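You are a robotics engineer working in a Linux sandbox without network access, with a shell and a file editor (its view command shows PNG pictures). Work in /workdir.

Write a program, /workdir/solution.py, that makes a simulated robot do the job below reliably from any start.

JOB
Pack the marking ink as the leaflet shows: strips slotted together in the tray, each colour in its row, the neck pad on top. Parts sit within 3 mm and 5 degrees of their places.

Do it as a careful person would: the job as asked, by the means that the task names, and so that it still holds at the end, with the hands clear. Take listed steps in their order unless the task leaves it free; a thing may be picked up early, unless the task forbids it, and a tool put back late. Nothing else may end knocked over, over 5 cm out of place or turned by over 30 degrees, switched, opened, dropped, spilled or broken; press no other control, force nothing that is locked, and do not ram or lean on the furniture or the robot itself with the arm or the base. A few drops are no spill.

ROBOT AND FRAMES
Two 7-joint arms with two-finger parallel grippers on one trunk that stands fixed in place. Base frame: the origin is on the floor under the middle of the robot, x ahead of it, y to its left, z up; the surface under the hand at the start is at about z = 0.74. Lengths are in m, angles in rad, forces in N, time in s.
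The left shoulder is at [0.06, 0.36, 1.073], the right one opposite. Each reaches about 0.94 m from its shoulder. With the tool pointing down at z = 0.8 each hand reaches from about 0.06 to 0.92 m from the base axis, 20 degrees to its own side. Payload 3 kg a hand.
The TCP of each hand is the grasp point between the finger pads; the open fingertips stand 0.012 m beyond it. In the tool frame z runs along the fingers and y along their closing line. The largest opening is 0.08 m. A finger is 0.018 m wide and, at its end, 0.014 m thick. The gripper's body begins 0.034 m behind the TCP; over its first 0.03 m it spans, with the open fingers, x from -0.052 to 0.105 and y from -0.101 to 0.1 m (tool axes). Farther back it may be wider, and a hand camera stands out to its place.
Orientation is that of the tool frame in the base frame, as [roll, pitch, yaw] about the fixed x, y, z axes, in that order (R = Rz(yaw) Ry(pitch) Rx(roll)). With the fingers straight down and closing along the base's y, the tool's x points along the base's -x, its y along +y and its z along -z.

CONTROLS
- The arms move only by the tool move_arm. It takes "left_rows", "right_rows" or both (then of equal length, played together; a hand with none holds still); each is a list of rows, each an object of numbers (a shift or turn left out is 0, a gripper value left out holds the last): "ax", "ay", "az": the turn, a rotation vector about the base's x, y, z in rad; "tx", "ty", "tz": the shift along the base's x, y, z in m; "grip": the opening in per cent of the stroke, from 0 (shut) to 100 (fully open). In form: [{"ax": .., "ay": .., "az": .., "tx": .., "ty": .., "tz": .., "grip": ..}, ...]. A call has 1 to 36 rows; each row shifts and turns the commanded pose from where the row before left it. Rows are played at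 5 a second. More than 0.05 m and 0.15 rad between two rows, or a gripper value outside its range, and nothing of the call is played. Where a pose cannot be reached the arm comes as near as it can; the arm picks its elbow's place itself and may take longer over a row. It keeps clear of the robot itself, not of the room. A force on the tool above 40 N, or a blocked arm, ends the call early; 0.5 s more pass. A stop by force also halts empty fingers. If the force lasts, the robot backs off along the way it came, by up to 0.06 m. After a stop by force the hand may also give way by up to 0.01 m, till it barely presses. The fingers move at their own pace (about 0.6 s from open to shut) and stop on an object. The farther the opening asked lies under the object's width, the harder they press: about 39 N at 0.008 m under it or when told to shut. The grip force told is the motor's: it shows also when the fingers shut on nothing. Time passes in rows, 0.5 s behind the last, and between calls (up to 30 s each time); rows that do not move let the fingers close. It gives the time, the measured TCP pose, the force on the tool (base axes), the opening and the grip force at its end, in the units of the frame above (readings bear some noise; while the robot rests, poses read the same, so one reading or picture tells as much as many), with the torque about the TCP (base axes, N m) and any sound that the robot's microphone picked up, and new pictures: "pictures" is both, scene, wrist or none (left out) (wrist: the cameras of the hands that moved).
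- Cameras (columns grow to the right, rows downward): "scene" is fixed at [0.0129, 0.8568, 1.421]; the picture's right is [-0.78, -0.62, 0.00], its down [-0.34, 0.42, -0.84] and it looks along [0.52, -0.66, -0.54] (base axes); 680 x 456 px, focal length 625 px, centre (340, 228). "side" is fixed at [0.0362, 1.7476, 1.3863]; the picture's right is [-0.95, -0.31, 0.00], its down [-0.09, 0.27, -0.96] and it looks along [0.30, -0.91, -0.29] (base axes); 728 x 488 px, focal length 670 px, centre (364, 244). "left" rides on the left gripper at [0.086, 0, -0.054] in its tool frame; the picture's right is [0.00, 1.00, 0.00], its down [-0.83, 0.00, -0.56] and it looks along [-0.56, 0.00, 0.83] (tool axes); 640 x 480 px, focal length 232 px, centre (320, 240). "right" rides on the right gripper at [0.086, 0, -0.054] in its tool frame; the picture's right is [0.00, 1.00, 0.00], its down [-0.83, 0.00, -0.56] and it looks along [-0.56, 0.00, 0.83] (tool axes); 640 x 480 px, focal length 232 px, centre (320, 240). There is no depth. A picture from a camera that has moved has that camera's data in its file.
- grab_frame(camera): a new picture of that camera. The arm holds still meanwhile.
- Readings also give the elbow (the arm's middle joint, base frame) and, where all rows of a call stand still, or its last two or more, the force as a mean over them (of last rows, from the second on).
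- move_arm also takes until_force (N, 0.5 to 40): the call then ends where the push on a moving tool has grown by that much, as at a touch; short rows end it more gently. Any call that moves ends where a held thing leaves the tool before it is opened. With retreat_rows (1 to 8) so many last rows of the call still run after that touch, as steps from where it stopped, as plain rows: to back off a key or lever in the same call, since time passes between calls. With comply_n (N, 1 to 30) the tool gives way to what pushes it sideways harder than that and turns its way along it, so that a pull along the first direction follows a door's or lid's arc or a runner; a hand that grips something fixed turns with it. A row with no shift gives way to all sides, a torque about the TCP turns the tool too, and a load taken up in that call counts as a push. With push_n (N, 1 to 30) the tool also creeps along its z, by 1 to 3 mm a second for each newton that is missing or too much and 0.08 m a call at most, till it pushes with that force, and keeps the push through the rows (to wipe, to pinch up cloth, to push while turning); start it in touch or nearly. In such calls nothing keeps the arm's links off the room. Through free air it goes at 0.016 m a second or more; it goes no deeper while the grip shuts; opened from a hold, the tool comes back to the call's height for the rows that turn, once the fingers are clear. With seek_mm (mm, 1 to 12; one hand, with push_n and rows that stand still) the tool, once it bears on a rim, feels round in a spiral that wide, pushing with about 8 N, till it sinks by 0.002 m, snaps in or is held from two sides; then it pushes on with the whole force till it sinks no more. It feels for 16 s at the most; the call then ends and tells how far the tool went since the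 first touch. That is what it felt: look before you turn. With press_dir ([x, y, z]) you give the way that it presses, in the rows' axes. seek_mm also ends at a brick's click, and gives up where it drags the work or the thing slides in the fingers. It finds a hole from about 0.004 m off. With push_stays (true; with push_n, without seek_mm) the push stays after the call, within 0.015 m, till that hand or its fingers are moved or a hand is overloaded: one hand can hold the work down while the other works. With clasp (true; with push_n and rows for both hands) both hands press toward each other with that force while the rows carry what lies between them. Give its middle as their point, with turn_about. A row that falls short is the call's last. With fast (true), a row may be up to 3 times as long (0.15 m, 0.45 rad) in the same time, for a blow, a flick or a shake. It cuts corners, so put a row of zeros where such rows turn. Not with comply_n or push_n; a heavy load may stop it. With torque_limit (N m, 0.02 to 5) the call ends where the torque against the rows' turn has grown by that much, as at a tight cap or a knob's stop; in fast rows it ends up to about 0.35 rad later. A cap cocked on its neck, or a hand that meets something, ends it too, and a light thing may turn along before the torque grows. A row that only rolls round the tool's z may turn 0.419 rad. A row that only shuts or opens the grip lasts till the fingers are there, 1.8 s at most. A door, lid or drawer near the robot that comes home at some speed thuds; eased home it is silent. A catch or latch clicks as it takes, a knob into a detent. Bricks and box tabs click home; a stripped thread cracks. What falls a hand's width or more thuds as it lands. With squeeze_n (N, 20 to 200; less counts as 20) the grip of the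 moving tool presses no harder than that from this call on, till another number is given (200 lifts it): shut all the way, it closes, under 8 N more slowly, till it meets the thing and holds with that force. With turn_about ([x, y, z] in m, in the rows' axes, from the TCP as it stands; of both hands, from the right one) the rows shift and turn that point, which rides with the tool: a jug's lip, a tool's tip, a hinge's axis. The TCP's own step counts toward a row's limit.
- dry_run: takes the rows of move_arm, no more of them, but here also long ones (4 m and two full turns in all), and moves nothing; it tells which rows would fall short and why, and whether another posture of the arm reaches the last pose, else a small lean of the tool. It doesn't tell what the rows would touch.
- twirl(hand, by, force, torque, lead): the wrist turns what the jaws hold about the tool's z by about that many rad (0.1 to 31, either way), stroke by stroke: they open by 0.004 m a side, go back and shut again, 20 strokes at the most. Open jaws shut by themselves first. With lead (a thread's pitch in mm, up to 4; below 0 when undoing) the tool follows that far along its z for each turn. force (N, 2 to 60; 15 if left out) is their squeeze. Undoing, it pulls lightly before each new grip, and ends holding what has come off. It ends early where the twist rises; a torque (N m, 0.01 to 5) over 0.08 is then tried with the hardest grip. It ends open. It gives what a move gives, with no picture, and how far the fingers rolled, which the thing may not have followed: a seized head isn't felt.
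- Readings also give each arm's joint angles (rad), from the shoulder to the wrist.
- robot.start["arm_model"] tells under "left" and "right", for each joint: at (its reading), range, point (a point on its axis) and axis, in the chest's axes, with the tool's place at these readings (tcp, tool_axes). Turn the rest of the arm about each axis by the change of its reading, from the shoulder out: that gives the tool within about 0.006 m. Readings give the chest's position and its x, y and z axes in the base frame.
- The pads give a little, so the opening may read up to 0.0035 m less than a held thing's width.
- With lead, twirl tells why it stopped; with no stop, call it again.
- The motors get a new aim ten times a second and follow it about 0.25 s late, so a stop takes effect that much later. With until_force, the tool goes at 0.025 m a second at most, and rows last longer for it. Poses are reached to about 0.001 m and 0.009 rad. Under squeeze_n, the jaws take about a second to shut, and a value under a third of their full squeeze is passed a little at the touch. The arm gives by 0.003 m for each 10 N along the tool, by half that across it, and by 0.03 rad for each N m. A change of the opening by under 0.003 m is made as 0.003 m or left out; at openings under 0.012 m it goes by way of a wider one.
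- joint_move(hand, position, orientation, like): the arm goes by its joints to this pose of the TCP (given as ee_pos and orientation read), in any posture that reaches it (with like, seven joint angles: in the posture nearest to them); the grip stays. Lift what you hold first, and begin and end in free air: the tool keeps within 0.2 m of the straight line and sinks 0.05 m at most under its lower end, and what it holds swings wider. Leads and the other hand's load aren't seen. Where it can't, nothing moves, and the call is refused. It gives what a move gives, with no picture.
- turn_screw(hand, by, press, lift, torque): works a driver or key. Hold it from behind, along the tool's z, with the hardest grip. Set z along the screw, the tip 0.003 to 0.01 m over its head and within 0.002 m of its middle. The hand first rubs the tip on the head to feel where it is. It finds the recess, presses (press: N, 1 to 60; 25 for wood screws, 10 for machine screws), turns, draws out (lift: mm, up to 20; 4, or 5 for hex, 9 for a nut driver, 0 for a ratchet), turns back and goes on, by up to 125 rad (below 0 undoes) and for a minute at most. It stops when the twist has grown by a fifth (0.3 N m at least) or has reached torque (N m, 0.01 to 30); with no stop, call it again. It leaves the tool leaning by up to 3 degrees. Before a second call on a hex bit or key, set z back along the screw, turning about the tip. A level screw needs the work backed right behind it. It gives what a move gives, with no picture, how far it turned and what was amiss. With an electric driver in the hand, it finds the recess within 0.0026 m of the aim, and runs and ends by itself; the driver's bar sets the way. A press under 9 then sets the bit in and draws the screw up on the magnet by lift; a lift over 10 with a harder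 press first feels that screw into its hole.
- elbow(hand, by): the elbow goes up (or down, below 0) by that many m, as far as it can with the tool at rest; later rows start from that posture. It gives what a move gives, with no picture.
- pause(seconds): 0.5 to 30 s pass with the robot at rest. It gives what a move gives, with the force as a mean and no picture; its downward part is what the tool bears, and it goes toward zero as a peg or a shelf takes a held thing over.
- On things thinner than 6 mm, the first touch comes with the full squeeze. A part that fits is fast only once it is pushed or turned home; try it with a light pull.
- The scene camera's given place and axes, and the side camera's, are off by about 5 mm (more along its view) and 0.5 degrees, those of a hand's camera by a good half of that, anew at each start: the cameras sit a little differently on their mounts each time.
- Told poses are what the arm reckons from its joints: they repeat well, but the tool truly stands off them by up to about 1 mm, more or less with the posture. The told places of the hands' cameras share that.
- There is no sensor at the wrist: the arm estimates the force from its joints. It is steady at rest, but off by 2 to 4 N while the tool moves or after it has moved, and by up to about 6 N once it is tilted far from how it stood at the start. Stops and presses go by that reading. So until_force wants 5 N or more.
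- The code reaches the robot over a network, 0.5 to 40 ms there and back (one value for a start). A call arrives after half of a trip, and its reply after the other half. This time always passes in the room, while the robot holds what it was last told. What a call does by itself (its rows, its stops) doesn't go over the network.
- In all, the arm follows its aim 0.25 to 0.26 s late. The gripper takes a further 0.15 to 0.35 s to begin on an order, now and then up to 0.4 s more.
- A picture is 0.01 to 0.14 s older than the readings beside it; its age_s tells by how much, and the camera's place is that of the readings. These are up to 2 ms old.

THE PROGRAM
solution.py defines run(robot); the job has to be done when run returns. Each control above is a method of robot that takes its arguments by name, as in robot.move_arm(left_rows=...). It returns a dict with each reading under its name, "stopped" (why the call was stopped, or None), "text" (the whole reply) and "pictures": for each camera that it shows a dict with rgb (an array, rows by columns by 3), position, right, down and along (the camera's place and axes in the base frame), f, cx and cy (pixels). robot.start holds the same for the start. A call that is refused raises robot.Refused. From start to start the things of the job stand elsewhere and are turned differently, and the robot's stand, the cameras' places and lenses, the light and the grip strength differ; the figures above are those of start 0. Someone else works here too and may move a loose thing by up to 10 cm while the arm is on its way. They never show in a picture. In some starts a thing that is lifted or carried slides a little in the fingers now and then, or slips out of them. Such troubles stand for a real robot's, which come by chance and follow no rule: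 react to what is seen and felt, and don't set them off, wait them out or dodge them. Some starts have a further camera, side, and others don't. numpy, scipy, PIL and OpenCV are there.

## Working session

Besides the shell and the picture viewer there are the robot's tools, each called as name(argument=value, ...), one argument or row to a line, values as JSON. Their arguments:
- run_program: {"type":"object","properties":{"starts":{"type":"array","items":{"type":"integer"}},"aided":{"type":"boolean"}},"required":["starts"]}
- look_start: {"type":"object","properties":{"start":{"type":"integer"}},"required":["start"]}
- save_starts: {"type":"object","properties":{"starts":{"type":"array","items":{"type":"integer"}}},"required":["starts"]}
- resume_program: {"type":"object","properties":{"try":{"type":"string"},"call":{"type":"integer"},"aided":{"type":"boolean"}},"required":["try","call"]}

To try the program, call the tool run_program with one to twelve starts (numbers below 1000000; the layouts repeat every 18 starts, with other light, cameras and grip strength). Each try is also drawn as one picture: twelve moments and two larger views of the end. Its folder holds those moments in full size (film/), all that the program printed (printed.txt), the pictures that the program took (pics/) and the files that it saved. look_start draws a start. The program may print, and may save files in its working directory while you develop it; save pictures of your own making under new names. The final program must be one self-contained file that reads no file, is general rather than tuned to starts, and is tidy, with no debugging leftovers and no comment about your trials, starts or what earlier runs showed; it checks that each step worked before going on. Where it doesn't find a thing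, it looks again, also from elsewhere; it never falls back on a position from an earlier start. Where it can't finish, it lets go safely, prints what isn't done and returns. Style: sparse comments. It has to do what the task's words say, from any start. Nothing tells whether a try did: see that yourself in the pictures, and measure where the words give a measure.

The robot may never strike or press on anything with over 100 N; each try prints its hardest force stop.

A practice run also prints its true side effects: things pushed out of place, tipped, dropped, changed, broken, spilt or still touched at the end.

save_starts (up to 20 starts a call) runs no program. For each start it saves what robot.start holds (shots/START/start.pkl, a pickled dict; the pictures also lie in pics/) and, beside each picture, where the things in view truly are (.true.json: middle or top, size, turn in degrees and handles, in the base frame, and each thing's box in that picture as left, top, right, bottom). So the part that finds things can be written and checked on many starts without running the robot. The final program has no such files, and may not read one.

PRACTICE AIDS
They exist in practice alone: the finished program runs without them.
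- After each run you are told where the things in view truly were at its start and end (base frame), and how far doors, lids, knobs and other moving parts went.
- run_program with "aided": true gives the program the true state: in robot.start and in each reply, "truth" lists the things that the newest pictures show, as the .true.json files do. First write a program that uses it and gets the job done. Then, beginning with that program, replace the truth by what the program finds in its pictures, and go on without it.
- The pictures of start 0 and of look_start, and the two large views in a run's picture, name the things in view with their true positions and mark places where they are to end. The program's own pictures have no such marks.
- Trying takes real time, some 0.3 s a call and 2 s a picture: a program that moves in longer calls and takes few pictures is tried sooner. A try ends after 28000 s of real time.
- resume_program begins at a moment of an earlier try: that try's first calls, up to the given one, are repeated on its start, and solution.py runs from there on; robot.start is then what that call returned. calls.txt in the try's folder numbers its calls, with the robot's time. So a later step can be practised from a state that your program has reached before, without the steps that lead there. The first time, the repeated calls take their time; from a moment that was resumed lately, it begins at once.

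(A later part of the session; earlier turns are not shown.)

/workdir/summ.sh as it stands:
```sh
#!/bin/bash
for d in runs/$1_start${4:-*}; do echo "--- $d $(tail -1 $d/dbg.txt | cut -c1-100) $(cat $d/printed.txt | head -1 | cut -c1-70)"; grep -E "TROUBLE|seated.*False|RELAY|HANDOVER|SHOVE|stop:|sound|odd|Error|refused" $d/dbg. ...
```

run_program(
  starts=[414,415,416,417,418,419,420,421,422],
  aided=true,
)

```text
start 414: the program ran to its end; ended at 1027 s after 501 calls; force stops 0; side effects: none; picture: runs/046_start414/film.png
truly, at the start (base frame, m): bottle tray middle [0.623, 0.145, 0.775], turned 7.0 degrees; long strip middle [0.591, 0.471, 0.785], turned -93.0 degrees; long strip middle [0.631, 0.469, 0.785], turned -93.0 degrees; short strip middle [0.471, 0.478, 0.785], turned -93.0 degrees; short strip middle [0.511, 0.476, 0.785], turned -93.0 degrees; short strip middle [0.551, 0.473, 0.785], turned -93.0 degrees; black marking ink bottle middle [0.359, -0.192, 0.788], turned 108.0 degrees; black marking ink bottle middle [0.641, -0.145, 0.788], turned 147.0 degrees; black marking ink bottle middle [0.541, -0.025, 0.788], turned 42.0 degrees; blue marking ink bottle middle [0.56, -0.262, 0.788], turned 59.0 degrees; blue marking ink bottle middle [0.434, -0.04, 0.788], turned 154.0 degrees; blue marking ink bottle middle [0.755, -0.304, 0.788], turned 13.0 degrees; red marking ink bottle middle [0.347, -0.057, 0.788], turned -23.0 degrees; red marking ink bottle middle [0.818, -0.098, 0.788], turned 54.0 degrees; red marking ink bottle middle [0.562, -0.11, 0.788], turned -119.0 degrees; green marking ink bottle middle [0.69, -0.242, 0.788], turned -178.0 degrees
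truly, at the end (base frame, m): bottle tray middle [0.625, 0.144, 0.775], turned 7.0 degrees; long strip middle [0.622, 0.167, 0.777], turned -173.0 degrees; long strip middle [0.628, 0.12, 0.777], turned -173.0 degrees; short strip middle [0.578, 0.138, 0.777], turned 96.0 degrees; short strip middle [0.625, 0.143, 0.777], turned 96.0 degrees; short strip middle [0.672, 0.149, 0.777], turned 97.0 degrees; black marking ink bottle middle [0.69, 0.198, 0.792], turned 152.0 degrees; black marking ink bottle middle [0.694, 0.152, 0.792], turned 138.0 degrees; black marking ink bottle middle [0.7, 0.105, 0.792], turned 59.0 degrees; blue marking ink bottle middle [0.648, 0.146, 0.792], turned 104.0 degrees; blue marking ink bottle middle [0.643, 0.193, 0.792], turned 180.0 degrees; blue marking ink bottle middle [0.653, 0.1, 0.792], turned 42.0 degrees; red marking ink bottle middle [0.602, 0.141, 0.792], turned -24.0 degrees; red marking ink bottle middle [0.596, 0.188, 0.792], turned 91.0 degrees; red marking ink bottle middle [0.606, 0.093, 0.792], turned -159.0 degrees; green marking ink bottle middle [0.55, 0.182, 0.792], turned -137.0 degrees

start 415: the program ran to its end; ended at 887 s after 464 calls; force stops 0; side effects: none; picture: runs/046_start415/film.png
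truly, at the start (base frame, m): bottle tray middle [0.534, 0.176, 0.775], turned 109.0 degrees; long strip middle [0.485, 0.413, 0.785], turned -99.0 degrees; long strip middle [0.524, 0.407, 0.785], turned -99.0 degrees; short strip middle [0.366, 0.432, 0.785], turned -99.0 degrees; short strip middle [0.406, 0.426, 0.785], turned -99.0 degrees; short strip middle [0.445, 0.419, 0.785], turned -99.0 degrees; black marking ink bottle middle [0.497, -0.114, 0.788], turned -147.0 degrees; black marking ink bottle middle [0.653, -0.106, 0.788], turned -15.0 degrees; black marking ink bottle middle [0.758, -0.188, 0.788], turned -43.0 degrees; blue marking ink bottle middle [0.641, -0.32, 0.788], turned -115.0 degrees; blue marking ink bottle middle [0.357, -0.202, 0.788], turned -44.0 degrees; blue marking ink bottle middle [0.508, -0.214, 0.788], turned -109.0 degrees; red marking ink bottle middle [0.251, -0.143, 0.788], turned -19.0 degrees; red marking ink bottle middle [0.496, -0.021, 0.788], turned -143.0 degrees; red marking ink bottle middle [0.346, -0.101, 0.788], turned -117.0 degrees; green marking ink bottle middle [0.569, -0.064, 0.788], turned 81.0 degrees
truly, at the end (base frame, m): bottle tray middle [0.535, 0.176, 0.775], turned 109.0 degrees; long strip middle [0.513, 0.169, 0.777], turned 109.0 degrees; long strip middle [0.557, 0.185, 0.777], turned 109.0 degrees; short strip middle [0.551, 0.132, 0.777], turned -161.0 degrees; short strip middle [0.535, 0.177, 0.777], turned -161.0 degrees; short strip middle [0.52, 0.221, 0.777], turned -161.0 degrees; black marking ink bottle middle [0.468, 0.227, 0.792], turned -121.0 degrees; black marking ink bottle middle [0.557, 0.258, 0.792], turned 12.0 degrees; black marking ink bottle middle [0.512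, 0.243, 0.792], turned -2.0 degrees; blue marking ink bottle middle [0.528, 0.199, 0.792], turned -55.0 degrees; blue marking ink bottle middle [0.573, 0.216, 0.792], turned -173.0 degrees; blue marking ink bottle middle [0.484, 0.184, 0.792], turned -60.0 degrees; red marking ink bottle middle [0.588, 0.17, 0.792], turned 23.0 degrees; red marking ink bottle middle [0.499, 0.139, 0.792], turned -86.0 degrees; red marking ink bottle middle [0.544, 0.155, 0.792], turned -82.0 degrees; green marking ink bottle middle [0.559, 0.109, 0.792], turned 100.0 degrees

start 416: the program ran to its end; ended at 547 s after 300 calls; force stops 0; side effects: none; picture: runs/046_start416/film.png
truly, at the start (base frame, m): bottle tray middle [0.732, 0.082, 0.775], turned -87.0 degrees; long strip middle [0.775, 0.384, 0.785], turned -85.0 degrees; long strip middle [0.815, 0.387, 0.785], turned -85.0 degrees; short strip middle [0.656, 0.374, 0.785], turned -85.0 degrees; short strip middle [0.696, 0.377, 0.785], turned -85.0 degrees; short strip middle [0.736, 0.38, 0.785], turned -85.0 degrees; black marking ink bottle middle [0.466, -0.072, 0.788], turned -43.0 degrees; black marking ink bottle middle [0.763, -0.214, 0.788], turned -179.0 degrees; black marking ink bottle middle [0.476, -0.171, 0.788], turned 8.0 degrees; blue marking ink bottle middle [0.853, 0.051, 0.788], turned 23.0 degrees; blue marking ink bottle middle [0.531, 0.012, 0.788], turned -134.0 degrees; blue marking ink bottle middle [0.567, -0.246, 0.788], turned -170.0 degrees; red marking ink bottle middle [0.668, -0.091, 0.788], turned 23.0 degrees; red marking ink bottle middle [0.593, -0.121, 0.788], turned 21.0 degrees; red marking ink bottle middle [0.918, -0.154, 0.788], turned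 88.0 degrees; green marking ink bottle middle [0.665, -0.17, 0.788], turned -39.0 degrees
truly, at the end (base frame, m): bottle tray middle [0.733, 0.082, 0.775], turned -87.0 degrees; long strip middle [0.709, 0.081, 0.777], turned -88.0 degrees; long strip middle [0.756, 0.083, 0.777], turned -88.0 degrees; short strip middle [0.731, 0.129, 0.777], turned 3.0 degrees; short strip middle [0.732, 0.082, 0.777], turned 2.0 degrees; short strip middle [0.734, 0.035, 0.777], turned 3.0 degrees; black marking ink bottle middle [0.73, 0.152, 0.792], turned -18.0 degrees; black marking ink bottle middle [0.776, 0.155, 0.792], turned -116.0 degrees; black marking ink bottle middle [0.683, 0.149, 0.792], turned 40.0 degrees; blue marking ink bottle middle [0.732, 0.105, 0.792], turned 86.0 degrees; blue marking ink bottle middle [0.685, 0.103, 0.792], turned -139.0 degrees; blue marking ink bottle middle [0.778, 0.107, 0.792], turned -168.0 degrees; red marking ink bottle middle [0.735, 0.059, 0.792], turned 18.0 degrees; red marking ink bottle middle [0.687, 0.056, 0.792], turned 23.0 degrees; red marking ink bottle middle [0.781, 0.062, 0.792], turned 106.0 degrees; green marking ink bottle middle [0.736, 0.011, 0.792], turned -6.0 degrees

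start 417: the program ran to its end; ended at 801 s after 423 calls; force stops 0; side effects: none; picture: runs/046_start417/film.png
truly, at the start (base frame, m): bottle tray middle [0.747, 0.009, 0.775], turned 91.0 degrees; long strip middle [0.756, 0.256, 0.785], turned -101.0 degrees; long strip middle [0.795, 0.248, 0.785], turned -101.0 degrees; short strip middle [0.638, 0.278, 0.785], turned -101.0 degrees; short strip middle [0.677, 0.271, 0.785], turned -101.0 degrees; short strip middle [0.717, 0.263, 0.785], turned -101.0 degrees; black marking ink bottle middle [0.819, -0.318, 0.788], turned 95.0 degrees; black marking ink bottle middle [0.468, -0.313, 0.788], turned -71.0 degrees; black marking ink bottle middle [0.663, -0.312, 0.788], turned 111.0 degrees; blue marking ink bottle middle [0.754, -0.222, 0.788], turned -138.0 degrees; blue marking ink bottle middle [0.682, -0.395, 0.788], turned -55.0 degrees; blue marking ink bottle middle [0.441, -0.146, 0.788], turned 95.0 degrees; red marking ink bottle middle [0.585, -0.16, 0.788], turned 175.0 degrees; red marking ink bottle middle [0.515, -0.155, 0.788], turned 156.0 degrees; red marking ink bottle middle [0.416, -0.233, 0.788], turned 112.0 degrees; green marking ink bottle middle [0.825, -0.235, 0.788], turned 32.0 degrees
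truly, at the end (base frame, m): bottle tray middle [0.749, 0.006, 0.775], turned 91.0 degrees; long strip middle [0.772, 0.007, 0.777], turned -89.0 degrees; long strip middle [0.726, 0.006, 0.777], turned -89.0 degrees; short strip middle [0.75, -0.04, 0.777], turned -179.0 degrees; short strip middle [0.749, 0.007, 0.777], turned 1.0 degrees; short strip middle [0.748, 0.054, 0.777], turned 1.0 degrees; black marking ink bottle middle [0.747, 0.077, 0.792], turned -174.0 degrees; black marking ink bottle middle [0.794, 0.079, 0.792], turned 151.0 degrees; black marking ink bottle middle [0.701, 0.077, 0.792], turned 135.0 degrees; blue marking ink bottle middle [0.796, 0.03, 0.792], turned -24.0 degrees; blue marking ink bottle middle [0.749, 0.031, 0.792], turned -8.0 degrees; blue marking ink bottle middle [0.701, 0.029, 0.792], turned 103.0 degrees; red marking ink bottle middle [0.75, -0.017, 0.792], turned -162.0 degrees; red marking ink bottle middle [0.703, -0.017, 0.792], turned 179.0 degrees; red marking ink bottle middle [0.797, -0.016, 0.792], turned 135.0 degrees; green marking ink bottle middle [0.751, -0.064, 0.792], turned 71.0 degrees

start 418: the program ran to its end; ended at 547 s after 289 calls; force stops 0; side effects: none; picture: runs/046_start418/film.png
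truly, at the start (base frame, m): bottle tray middle [0.557, -0.044, 0.775], turned -84.0 degrees; long strip middle [0.451, 0.238, 0.785], turned -63.0 degrees; long strip middle [0.487, 0.256, 0.785], turned -63.0 degrees; short strip middle [0.344, 0.184, 0.785], turned -63.0 degrees; short strip middle [0.379, 0.202, 0.785], turned -63.0 degrees; short strip middle [0.415, 0.22, 0.785], turned -63.0 degrees; black marking ink bottle middle [0.688, -0.032, 0.788], turned -136.0 degrees; black marking ink bottle middle [0.516, -0.275, 0.788], turned 121.0 degrees; black marking ink bottle middle [0.62, -0.207, 0.788], turned -74.0 degrees; blue marking ink bottle middle [0.68, -0.117, 0.788], turned -78.0 degrees; blue marking ink bottle middle [0.512, -0.349, 0.788], turned -15.0 degrees; blue marking ink bottle middle [0.549, -0.205, 0.788], turned 22.0 degrees; red marking ink bottle middle [0.63, -0.449, 0.788], turned -136.0 degrees; red marking ink bottle middle [0.44, -0.301, 0.788], turned -5.0 degrees; red marking ink bottle middle [0.447, -0.417, 0.788], turned 86.0 degrees; green marking ink bottle middle [0.691, -0.2, 0.788], turned -10.0 degrees
truly, at the end (base frame, m): bottle tray middle [0.559, -0.045, 0.775], turned -83.0 degrees; long strip middle [0.536, -0.048, 0.777], turned -83.0 degrees; long strip middle [0.582, -0.043, 0.777], turned -83.0 degrees; short strip middle [0.565, -0.092, 0.777], turned 7.0 degrees; short strip middle [0.554, 0.001, 0.777], turned 7.0 degrees; short strip middle [0.559, -0.045, 0.777], turned 7.0 degrees; black marking ink bottle middle [0.598, 0.031, 0.792], turned -137.0 degrees; black marking ink bottle middle [0.516, -0.275, 0.788], turned 121.0 degrees; black marking ink bottle middle [0.531, -0.048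, 0.829], turned -25.0 degrees; blue marking ink bottle middle [0.68, -0.117, 0.788], turned -78.0 degrees; blue marking ink bottle middle [0.512, -0.349, 0.788], turned -15.0 degrees; blue marking ink bottle middle [0.549, -0.205, 0.788], turned 22.0 degrees; red marking ink bottle middle [0.63, -0.449, 0.788], turned -136.0 degrees; red marking ink bottle middle [0.44, -0.301, 0.788], turned -5.0 degrees; red marking ink bottle middle [0.447, -0.417, 0.788], turned 86.0 degrees; green marking ink bottle middle [0.691, -0.2, 0.788], turned -10.0 degrees
Stopped, since the black bottle is not where it was. Not packed: 2 x black bottle, 3 x blue bottle, 3 x red bottle, 3 x green bottle, 1 x neck pad

start 419: the program ran to its end; ended at 892 s after 394 calls; force stops 1, the hardest at 40 N; side effects: none; picture: runs/046_start419/film.png
truly, at the start (base frame, m): bottle tray middle [0.676, 0.041, 0.775], turned 96.0 degrees; long strip middle [0.697, 0.312, 0.785], turned -67.0 degrees; long strip middle [0.734, 0.327, 0.785], turned -67.0 degrees; short strip middle [0.586, 0.266, 0.785], turned -67.0 degrees; short strip middle [0.623, 0.281, 0.785], turned -67.0 degrees; short strip middle [0.66, 0.297, 0.785], turned -67.0 degrees; black marking ink bottle middle [0.645, -0.132, 0.788], turned 112.0 degrees; black marking ink bottle middle [0.67, -0.319, 0.788], turned -17.0 degrees; black marking ink bottle middle [0.853, -0.301, 0.788], turned -100.0 degrees; blue marking ink bottle middle [0.755, -0.155, 0.788], turned -22.0 degrees; blue marking ink bottle middle [0.737, -0.427, 0.788], turned 49.0 degrees; blue marking ink bottle middle [0.402, -0.138, 0.788], turned 113.0 degrees; red marking ink bottle middle [0.577, -0.195, 0.788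], turned -2.0 degrees; red marking ink bottle middle [0.443, -0.336, 0.788], turned -72.0 degrees; red marking ink bottle middle [0.573, -0.332, 0.788], turned -129.0 degrees; green marking ink bottle middle [0.59, -0.45, 0.788], turned -103.0 degrees
truly, at the end (base frame, m): bottle tray middle [0.679, 0.041, 0.775], turned 96.0 degrees; long strip middle [0.655, 0.038, 0.777], turned -84.0 degrees; long strip middle [0.702, 0.043, 0.777], turned -84.0 degrees; short strip middle [0.674, 0.087, 0.777], turned 6.0 degrees; short strip middle [0.679, 0.041, 0.777], turned 6.0 degrees; short strip middle [0.683, -0.006, 0.777], turned 6.0 degrees; black marking ink bottle middle [0.625, 0.106, 0.792], turned 125.0 degrees; black marking ink bottle middle [0.672, 0.111, 0.792], turned 20.0 degrees; black marking ink bottle middle [0.828, -0.127, 0.759], turned -157.0 degrees; blue marking ink bottle middle [0.501, -0.115, 0.788], turned -8.0 degrees; blue marking ink bottle middle [0.737, -0.427, 0.788], turned 49.0 degrees; blue marking ink bottle middle [0.402, -0.138, 0.788], turned 113.0 degrees; red marking ink bottle middle [0.577, -0.195, 0.788], turned -2.0 degrees; red marking ink bottle middle [0.443, -0.336, 0.788], turned -72.0 degrees; red marking ink bottle middle [0.573, -0.332, 0.788], turned -129.0 degrees; green marking ink bottle middle [0.59, -0.45, 0.788], turned -103.0 degrees
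Stopped, since no hand can take the black bottle. Not packed: 1 x black bottle, 3 x blue bottle, 3 x red bottle, 3 x green bottle, 1 x neck pad

start 420: the program ran to its end; ended at 678 s after 371 calls; force stops 0; side effects: ip red2 was dropped, not set down; ip green1 was dropped, not set down; ip blue2 was dropped, not set down; picture: runs/046_start420/film.png
truly, at the start (base frame, m): bottle tray middle [0.582, 0.04, 0.775], turned -91.0 degrees; long strip middle [0.504, 0.272, 0.785], turned -89.0 degrees; long strip middle [0.544, 0.273, 0.785], turned -89.0 degrees; short strip middle [0.384, 0.269, 0.785], turned -89.0 degrees; short strip middle [0.424, 0.27, 0.785], turned -89.0 degrees; short strip middle [0.464, 0.271, 0.785], turned -89.0 degrees; black marking ink bottle middle [0.64, -0.181, 0.788], turned 89.0 degrees; black marking ink bottle middle [0.483, -0.38, 0.788], turned -173.0 degrees; black marking ink bottle middle [0.389, -0.125, 0.788], turned 103.0 degrees; blue marking ink bottle middle [0.499, -0.153, 0.788], turned -124.0 degrees; blue marking ink bottle middle [0.7, -0.249, 0.788], turned 74.0 degrees; blue marking ink bottle middle [0.435, -0.304, 0.788], turned -86.0 degrees; red marking ink bottle middle [0.573, -0.241, 0.788], turned -36.0 degrees; red marking ink bottle middle [0.737, 0.084, 0.788], turned 30.0 degrees; red marking ink bottle middle [0.687, -0.443, 0.788], turned -172.0 degrees; green marking ink bottle middle [0.37, -0.269, 0.788], turned 157.0 degrees
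truly, at the end (base frame, m): bottle tray middle [0.583, 0.039, 0.775], turned -91.0 degrees; long strip middle [0.56, 0.04, 0.777], turned -91.0 degrees; long strip middle [0.607, 0.039, 0.777], turned -91.0 degrees; short strip middle [0.582, -0.007, 0.777], turned 179.0 degrees; short strip middle [0.585, 0.086, 0.777], turned -1.0 degrees; short strip middle [0.583, 0.039, 0.777], turned -1.0 degrees; black marking ink bottle middle [0.587, 0.11, 0.792], turned 118.0 degrees; black marking ink bottle middle [0.633, 0.108, 0.792], turned -137.0 degrees; black marking ink bottle middle [0.537, 0.112, 0.792], turned 109.0 degrees; blue marking ink bottle middle [0.537, 0.063, 0.792], turned -119.0 degrees; blue marking ink bottle middle [0.631, 0.063, 0.792], turned 111.0 degrees; blue marking ink bottle middle [0.584, 0.062, 0.792], turned -66.0 degrees; red marking ink bottle middle [0.584, 0.016, 0.792], turned -7.0 degrees; red marking ink bottle middle [0.537, 0.017, 0.792], turned 6.0 degrees; red marking ink bottle middle [0.628, 0.014, 0.792], turned -47.0 degrees; green marking ink bottle middle [0.582, -0.032, 0.792], turned 178.0 degrees

start 421: the program ran to its end; ended at 1093 s after 550 calls; force stops 0; side effects: none; picture: runs/046_start421/film.png
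truly, at the start (base frame, m): bottle tray middle [0.586, 0.184, 0.775], turned 43.0 degrees; long strip middle [0.563, 0.423, 0.785], turned -83.0 degrees; long strip middle [0.603, 0.427, 0.785], turned -83.0 degrees; short strip middle [0.444, 0.409, 0.785], turned -83.0 degrees; short strip middle [0.484, 0.413, 0.785], turned -83.0 degrees; short strip middle [0.523, 0.418, 0.785], turned -83.0 degrees; black marking ink bottle middle [0.752, -0.054, 0.788], turned -125.0 degrees; black marking ink bottle middle [0.806, -0.169, 0.788], turned 95.0 degrees; black marking ink bottle middle [0.719, -0.148, 0.788], turned -157.0 degrees; blue marking ink bottle middle [0.641, 0.011, 0.788], turned 89.0 degrees; blue marking ink bottle middle [0.459, -0.027, 0.788], turned 109.0 degrees; blue marking ink bottle middle [0.337, -0.133, 0.788], turned -144.0 degrees; red marking ink bottle middle [0.626, -0.289, 0.788], turned -174.0 degrees; red marking ink bottle middle [0.56, -0.101, 0.788], turned -87.0 degrees; red marking ink bottle middle [0.46, -0.141, 0.788], turned 165.0 degrees; green marking ink bottle middle [0.581, 0.001, 0.788], turned 94.0 degrees
truly, at the end (base frame, m): bottle tray middle [0.588, 0.184, 0.775], turned 43.0 degrees; long strip middle [0.603, 0.166, 0.777], turned 43.0 degrees; long strip middle [0.572, 0.201, 0.777], turned 43.0 degrees; short strip middle [0.622, 0.215, 0.777], turned -47.0 degrees; short strip middle [0.588, 0.184, 0.777], turned -48.0 degrees; short strip middle [0.554, 0.152, 0.777], turned -47.0 degrees; black marking ink bottle middle [0.608, 0.266, 0.792], turned -135.0 degrees; black marking ink bottle middle [0.672, 0.196, 0.792], turned 175.0 degrees; black marking ink bottle middle [0.64, 0.231, 0.792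], turned 71.0 degrees; blue marking ink bottle middle [0.638, 0.165, 0.792], turned -154.0 degrees; blue marking ink bottle middle [0.605, 0.199, 0.792], turned 152.0 degrees; blue marking ink bottle middle [0.573, 0.234, 0.792], turned -86.0 degrees; red marking ink bottle middle [0.602, 0.133, 0.792], turned -139.0 degrees; red marking ink bottle middle [0.569, 0.166, 0.792], turned -64.0 degrees; red marking ink bottle middle [0.539, 0.201, 0.792], turned -145.0 degrees; green marking ink bottle middle [0.505, 0.171, 0.792], turned 106.0 degrees

start 422: the program ran to its end; ended at 952 s after 494 calls; force stops 0; side effects: none; picture: runs/046_start422/film.png
truly, at the start (base frame, m): bottle tray middle [0.559, 0.04, 0.775], turned -84.0 degrees; long strip middle [0.45, 0.26, 0.785], turned -85.0 degrees; long strip middle [0.49, 0.264, 0.785], turned -85.0 degrees; short strip middle [0.33, 0.249, 0.785], turned -85.0 degrees; short strip middle [0.37, 0.253, 0.785], turned -85.0 degrees; short strip middle [0.41, 0.256, 0.785], turned -85.0 degrees; black marking ink bottle middle [0.69, -0.083, 0.788], turned 157.0 degrees; black marking ink bottle middle [0.386, -0.1, 0.788], turned 170.0 degrees; black marking ink bottle middle [0.819, -0.193, 0.788], turned -3.0 degrees; blue marking ink bottle middle [0.574, -0.402, 0.788], turned -81.0 degrees; blue marking ink bottle middle [0.539, -0.179, 0.788], turned -70.0 degrees; blue marking ink bottle middle [0.42, -0.253, 0.788], turned 165.0 degrees; red marking ink bottle middle [0.537, -0.102, 0.788], turned -180.0 degrees; red marking ink bottle middle [0.624, -0.11, 0.788], turned 8.0 degrees; red marking ink bottle middle [0.464, -0.148, 0.788], turned 164.0 degrees; green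 marking ink bottle middle [0.741, -0.176, 0.788], turned 120.0 degrees
truly, at the end (base frame, m): bottle tray middle [0.561, 0.04, 0.775], turned -83.0 degrees; long strip middle [0.537, 0.037, 0.777], turned -83.0 degrees; long strip middle [0.584, 0.043, 0.777], turned -83.0 degrees; short strip middle [0.561, 0.039, 0.777], turned -173.0 degrees; short strip middle [0.566, -0.006, 0.777], turned -173.0 degrees; short strip middle [0.555, 0.086, 0.777], turned 7.0 degrees; black marking ink bottle middle [0.507, 0.105, 0.792], turned 179.0 degrees; black marking ink bottle middle [0.552, 0.109, 0.792], turned 177.0 degrees; black marking ink bottle middle [0.599, 0.116, 0.792], turned 79.0 degrees; blue marking ink bottle middle [0.604, 0.069, 0.792], turned -22.0 degrees; blue marking ink bottle middle [0.558, 0.064, 0.792], turned -63.0 degrees; blue marking ink bottle middle [0.512, 0.057, 0.792], turned -173.0 degrees; red marking ink bottle middle [0.564, 0.016, 0.792], turned -173.0 degrees; red marking ink bottle middle [0.611, 0.021, 0.792], turned 0.0 degrees; red marking ink bottle middle [0.517, 0.011, 0.792], turned -174.0 degrees; green marking ink bottle middle [0.523, -0.036, 0.792], turned 149.0 degrees
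```

```bash
cd /workdir; for s in 414 415 416 417 418 419 420 421 422; do echo -n "$s:$(grep -c 'FORCED DROP' runs/046_start$s/dbg.txt)/$(grep -c 'TROUBLE' runs/046_start$s/dbg.txt) "; done; echo; ./summ.sh 046 120 12 418; ./summ.sh 046 120 22 419; ./summ.sh 046 110 14 420; grep "refresh black" runs/046_start418/dbg.txt | tail -4 | cut -c1-120
```

```text
414:3/6 415:5/6 416:2/2 417:3/3 418:1/7 419:1/9 420:4/4 421:3/6 422:4/5 
--- runs/046_start418 END 289 546.5 Stopped, since the black bottle is not where it was. Not packed: 2 x b
FORCED DROP 107 black bottle 5 8
136 242s [black [0.531 -0.048 0.829] -25.0 90] seen bla0.517,-0.074!z0.792,t0,h0
!! 138 248.9 step the black bottle is not where it was
166 302s [black [0.531 -0.048 0.829] -25.0 90] seen bla0.558,-0.022!z0.792,t0,h0 bla0.517,-0.074!z0.792,t0,h0
!! 168 308.1 step the black bottle is not where it was
196 363s [black [0.531 -0.048 0.829] -25.0 90] seen bla0.517,-0.074!z0.792,t0,h0
!! 198 369.2 step the black bottle is not where it was
226 418s [black [0.531 -0.048 0.829] -25.0 90] seen bla0.517,-0.074!z0.792,t0,h0
!! 228 425.6 step the black bottle is not where it was
256 480s [black [0.531 -0.048 0.829] -25.0 90] seen bla0.558,-0.022!z0.792,t0,h0 bla0.517,-0.074!z0.792,t0,h0
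!! 258 485.7 step the black bottle is not where it was
286 536s [black [0.531 -0.048 0.829] -25.0 90] seen bla0.516,-0.074!z0.792,t0,h0
--- runs/046_start419 END 394 892.1 Stopped, since no hand can take the black bottle. Not packed: 1 x blac
   stop: 36 65.6 stopped in row 4 left hand: the held thing left the tool; the commanded pose is now the measured o
!! 36 65.6 put stopped in row 4 left hand: the held thing left the tool; the commanded pose is now the measured one
62 115s [long  [0.652 0.032 0.809] -85.0 23] seen lon0.652,0.032!z0.810,t23,h97
!! 64 125.3 step the long strip is not where it was
89 177s [long  [0.652 0.032 0.809] -85.0 23] seen lon0.652,0.033!z0.810,t23,h97
!! 91 186.0 step the long strip is not where it was
116 239s [long  [0.652 0.032 0.809] -85.0 23] seen lon0.652,0.032!z0.811,t23,h97
   stop: 138 288.9 stopped in row 8 left hand: the held thing left the tool; the commanded pose is now the measured o
!! 138 288.9 put stopped in row 8 left hand: the held thing left the tool; the commanded pose is now the measured one
163 336s [long  [0.696 0.072 0.814] -84.0 27] seen lon0.696,0.072!z0.815,t27,h-83
!! 165 346.7 step the long strip is not where it was
189 394s [long  [0.696 0.072 0.814] -84.0 27] seen lon0.697,0.071!z0.815,t27,h-84
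FORCED DROP 269 black bottle 5 12
307 629s [black [0.82 -0.124 0.76] -164.0 90] seen bla0.820,-0.124!z0.761,t90,h-74
319 664s RELAY 0.5000,-0.1150,0.7400,30.0
319 664s make_room RELAY room for bla0.820,-0.124!z0.761,t90,h-74
   stop: 324 683.2 stopped in row 24 right hand: the force on the tool passed its limit at 40 N the readings are fro
324 683s wipe SHOVE way [52.1 -182.7 -0.0]
347 731s [black [0.828 -0.127 0.759] -157.0 90] seen bla0.828,-0.127!z0.759,t90,h-68
347 731s drag SHOVE True 0.4 {}
347 731s make_room RELAY room for bla0.820,-0.124!z0.761,t90,h-74
!! 347 730.9 make_room no hand can take the black bottle
--- runs/046_start420 END 371 678.0 
FORCED DROP 131 blue bottle 0 11
137 246s [] seen 
FORCED DROP 181 red bottle 2 14
187 334s [] seen 
FORCED DROP 217 red bottle 3 5
244 438s [red m [0.707 -0.291 0.76] -71.0 90] seen red0.707,-0.291!z0.761,t90,h19
266 493s HO right s0.26 c0.30 h77 cost 0.0 true [-0.1 -0.8 0.2] tilt 30
FORCED DROP 280 green bottle 1 7
286 528s [] seen 
198 369s refresh black bottle (0.5180,-0.0733,0.7440,-83.3) s0.43 c0.00 h18 d1.6
228 426s refresh black bottle (0.5181,-0.0738,0.7440,-83.2) s0.29 c0.00 h12 d1.2
258 486s refresh black bottle (0.5545,-0.0136,0.7440,-83.2) s0.30 c0.00 h13 d8.6
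288 543s refresh black bottle (0.5183,-0.0780,0.7440,-83.2) s0.33 c0.00 h14 d4.6
```

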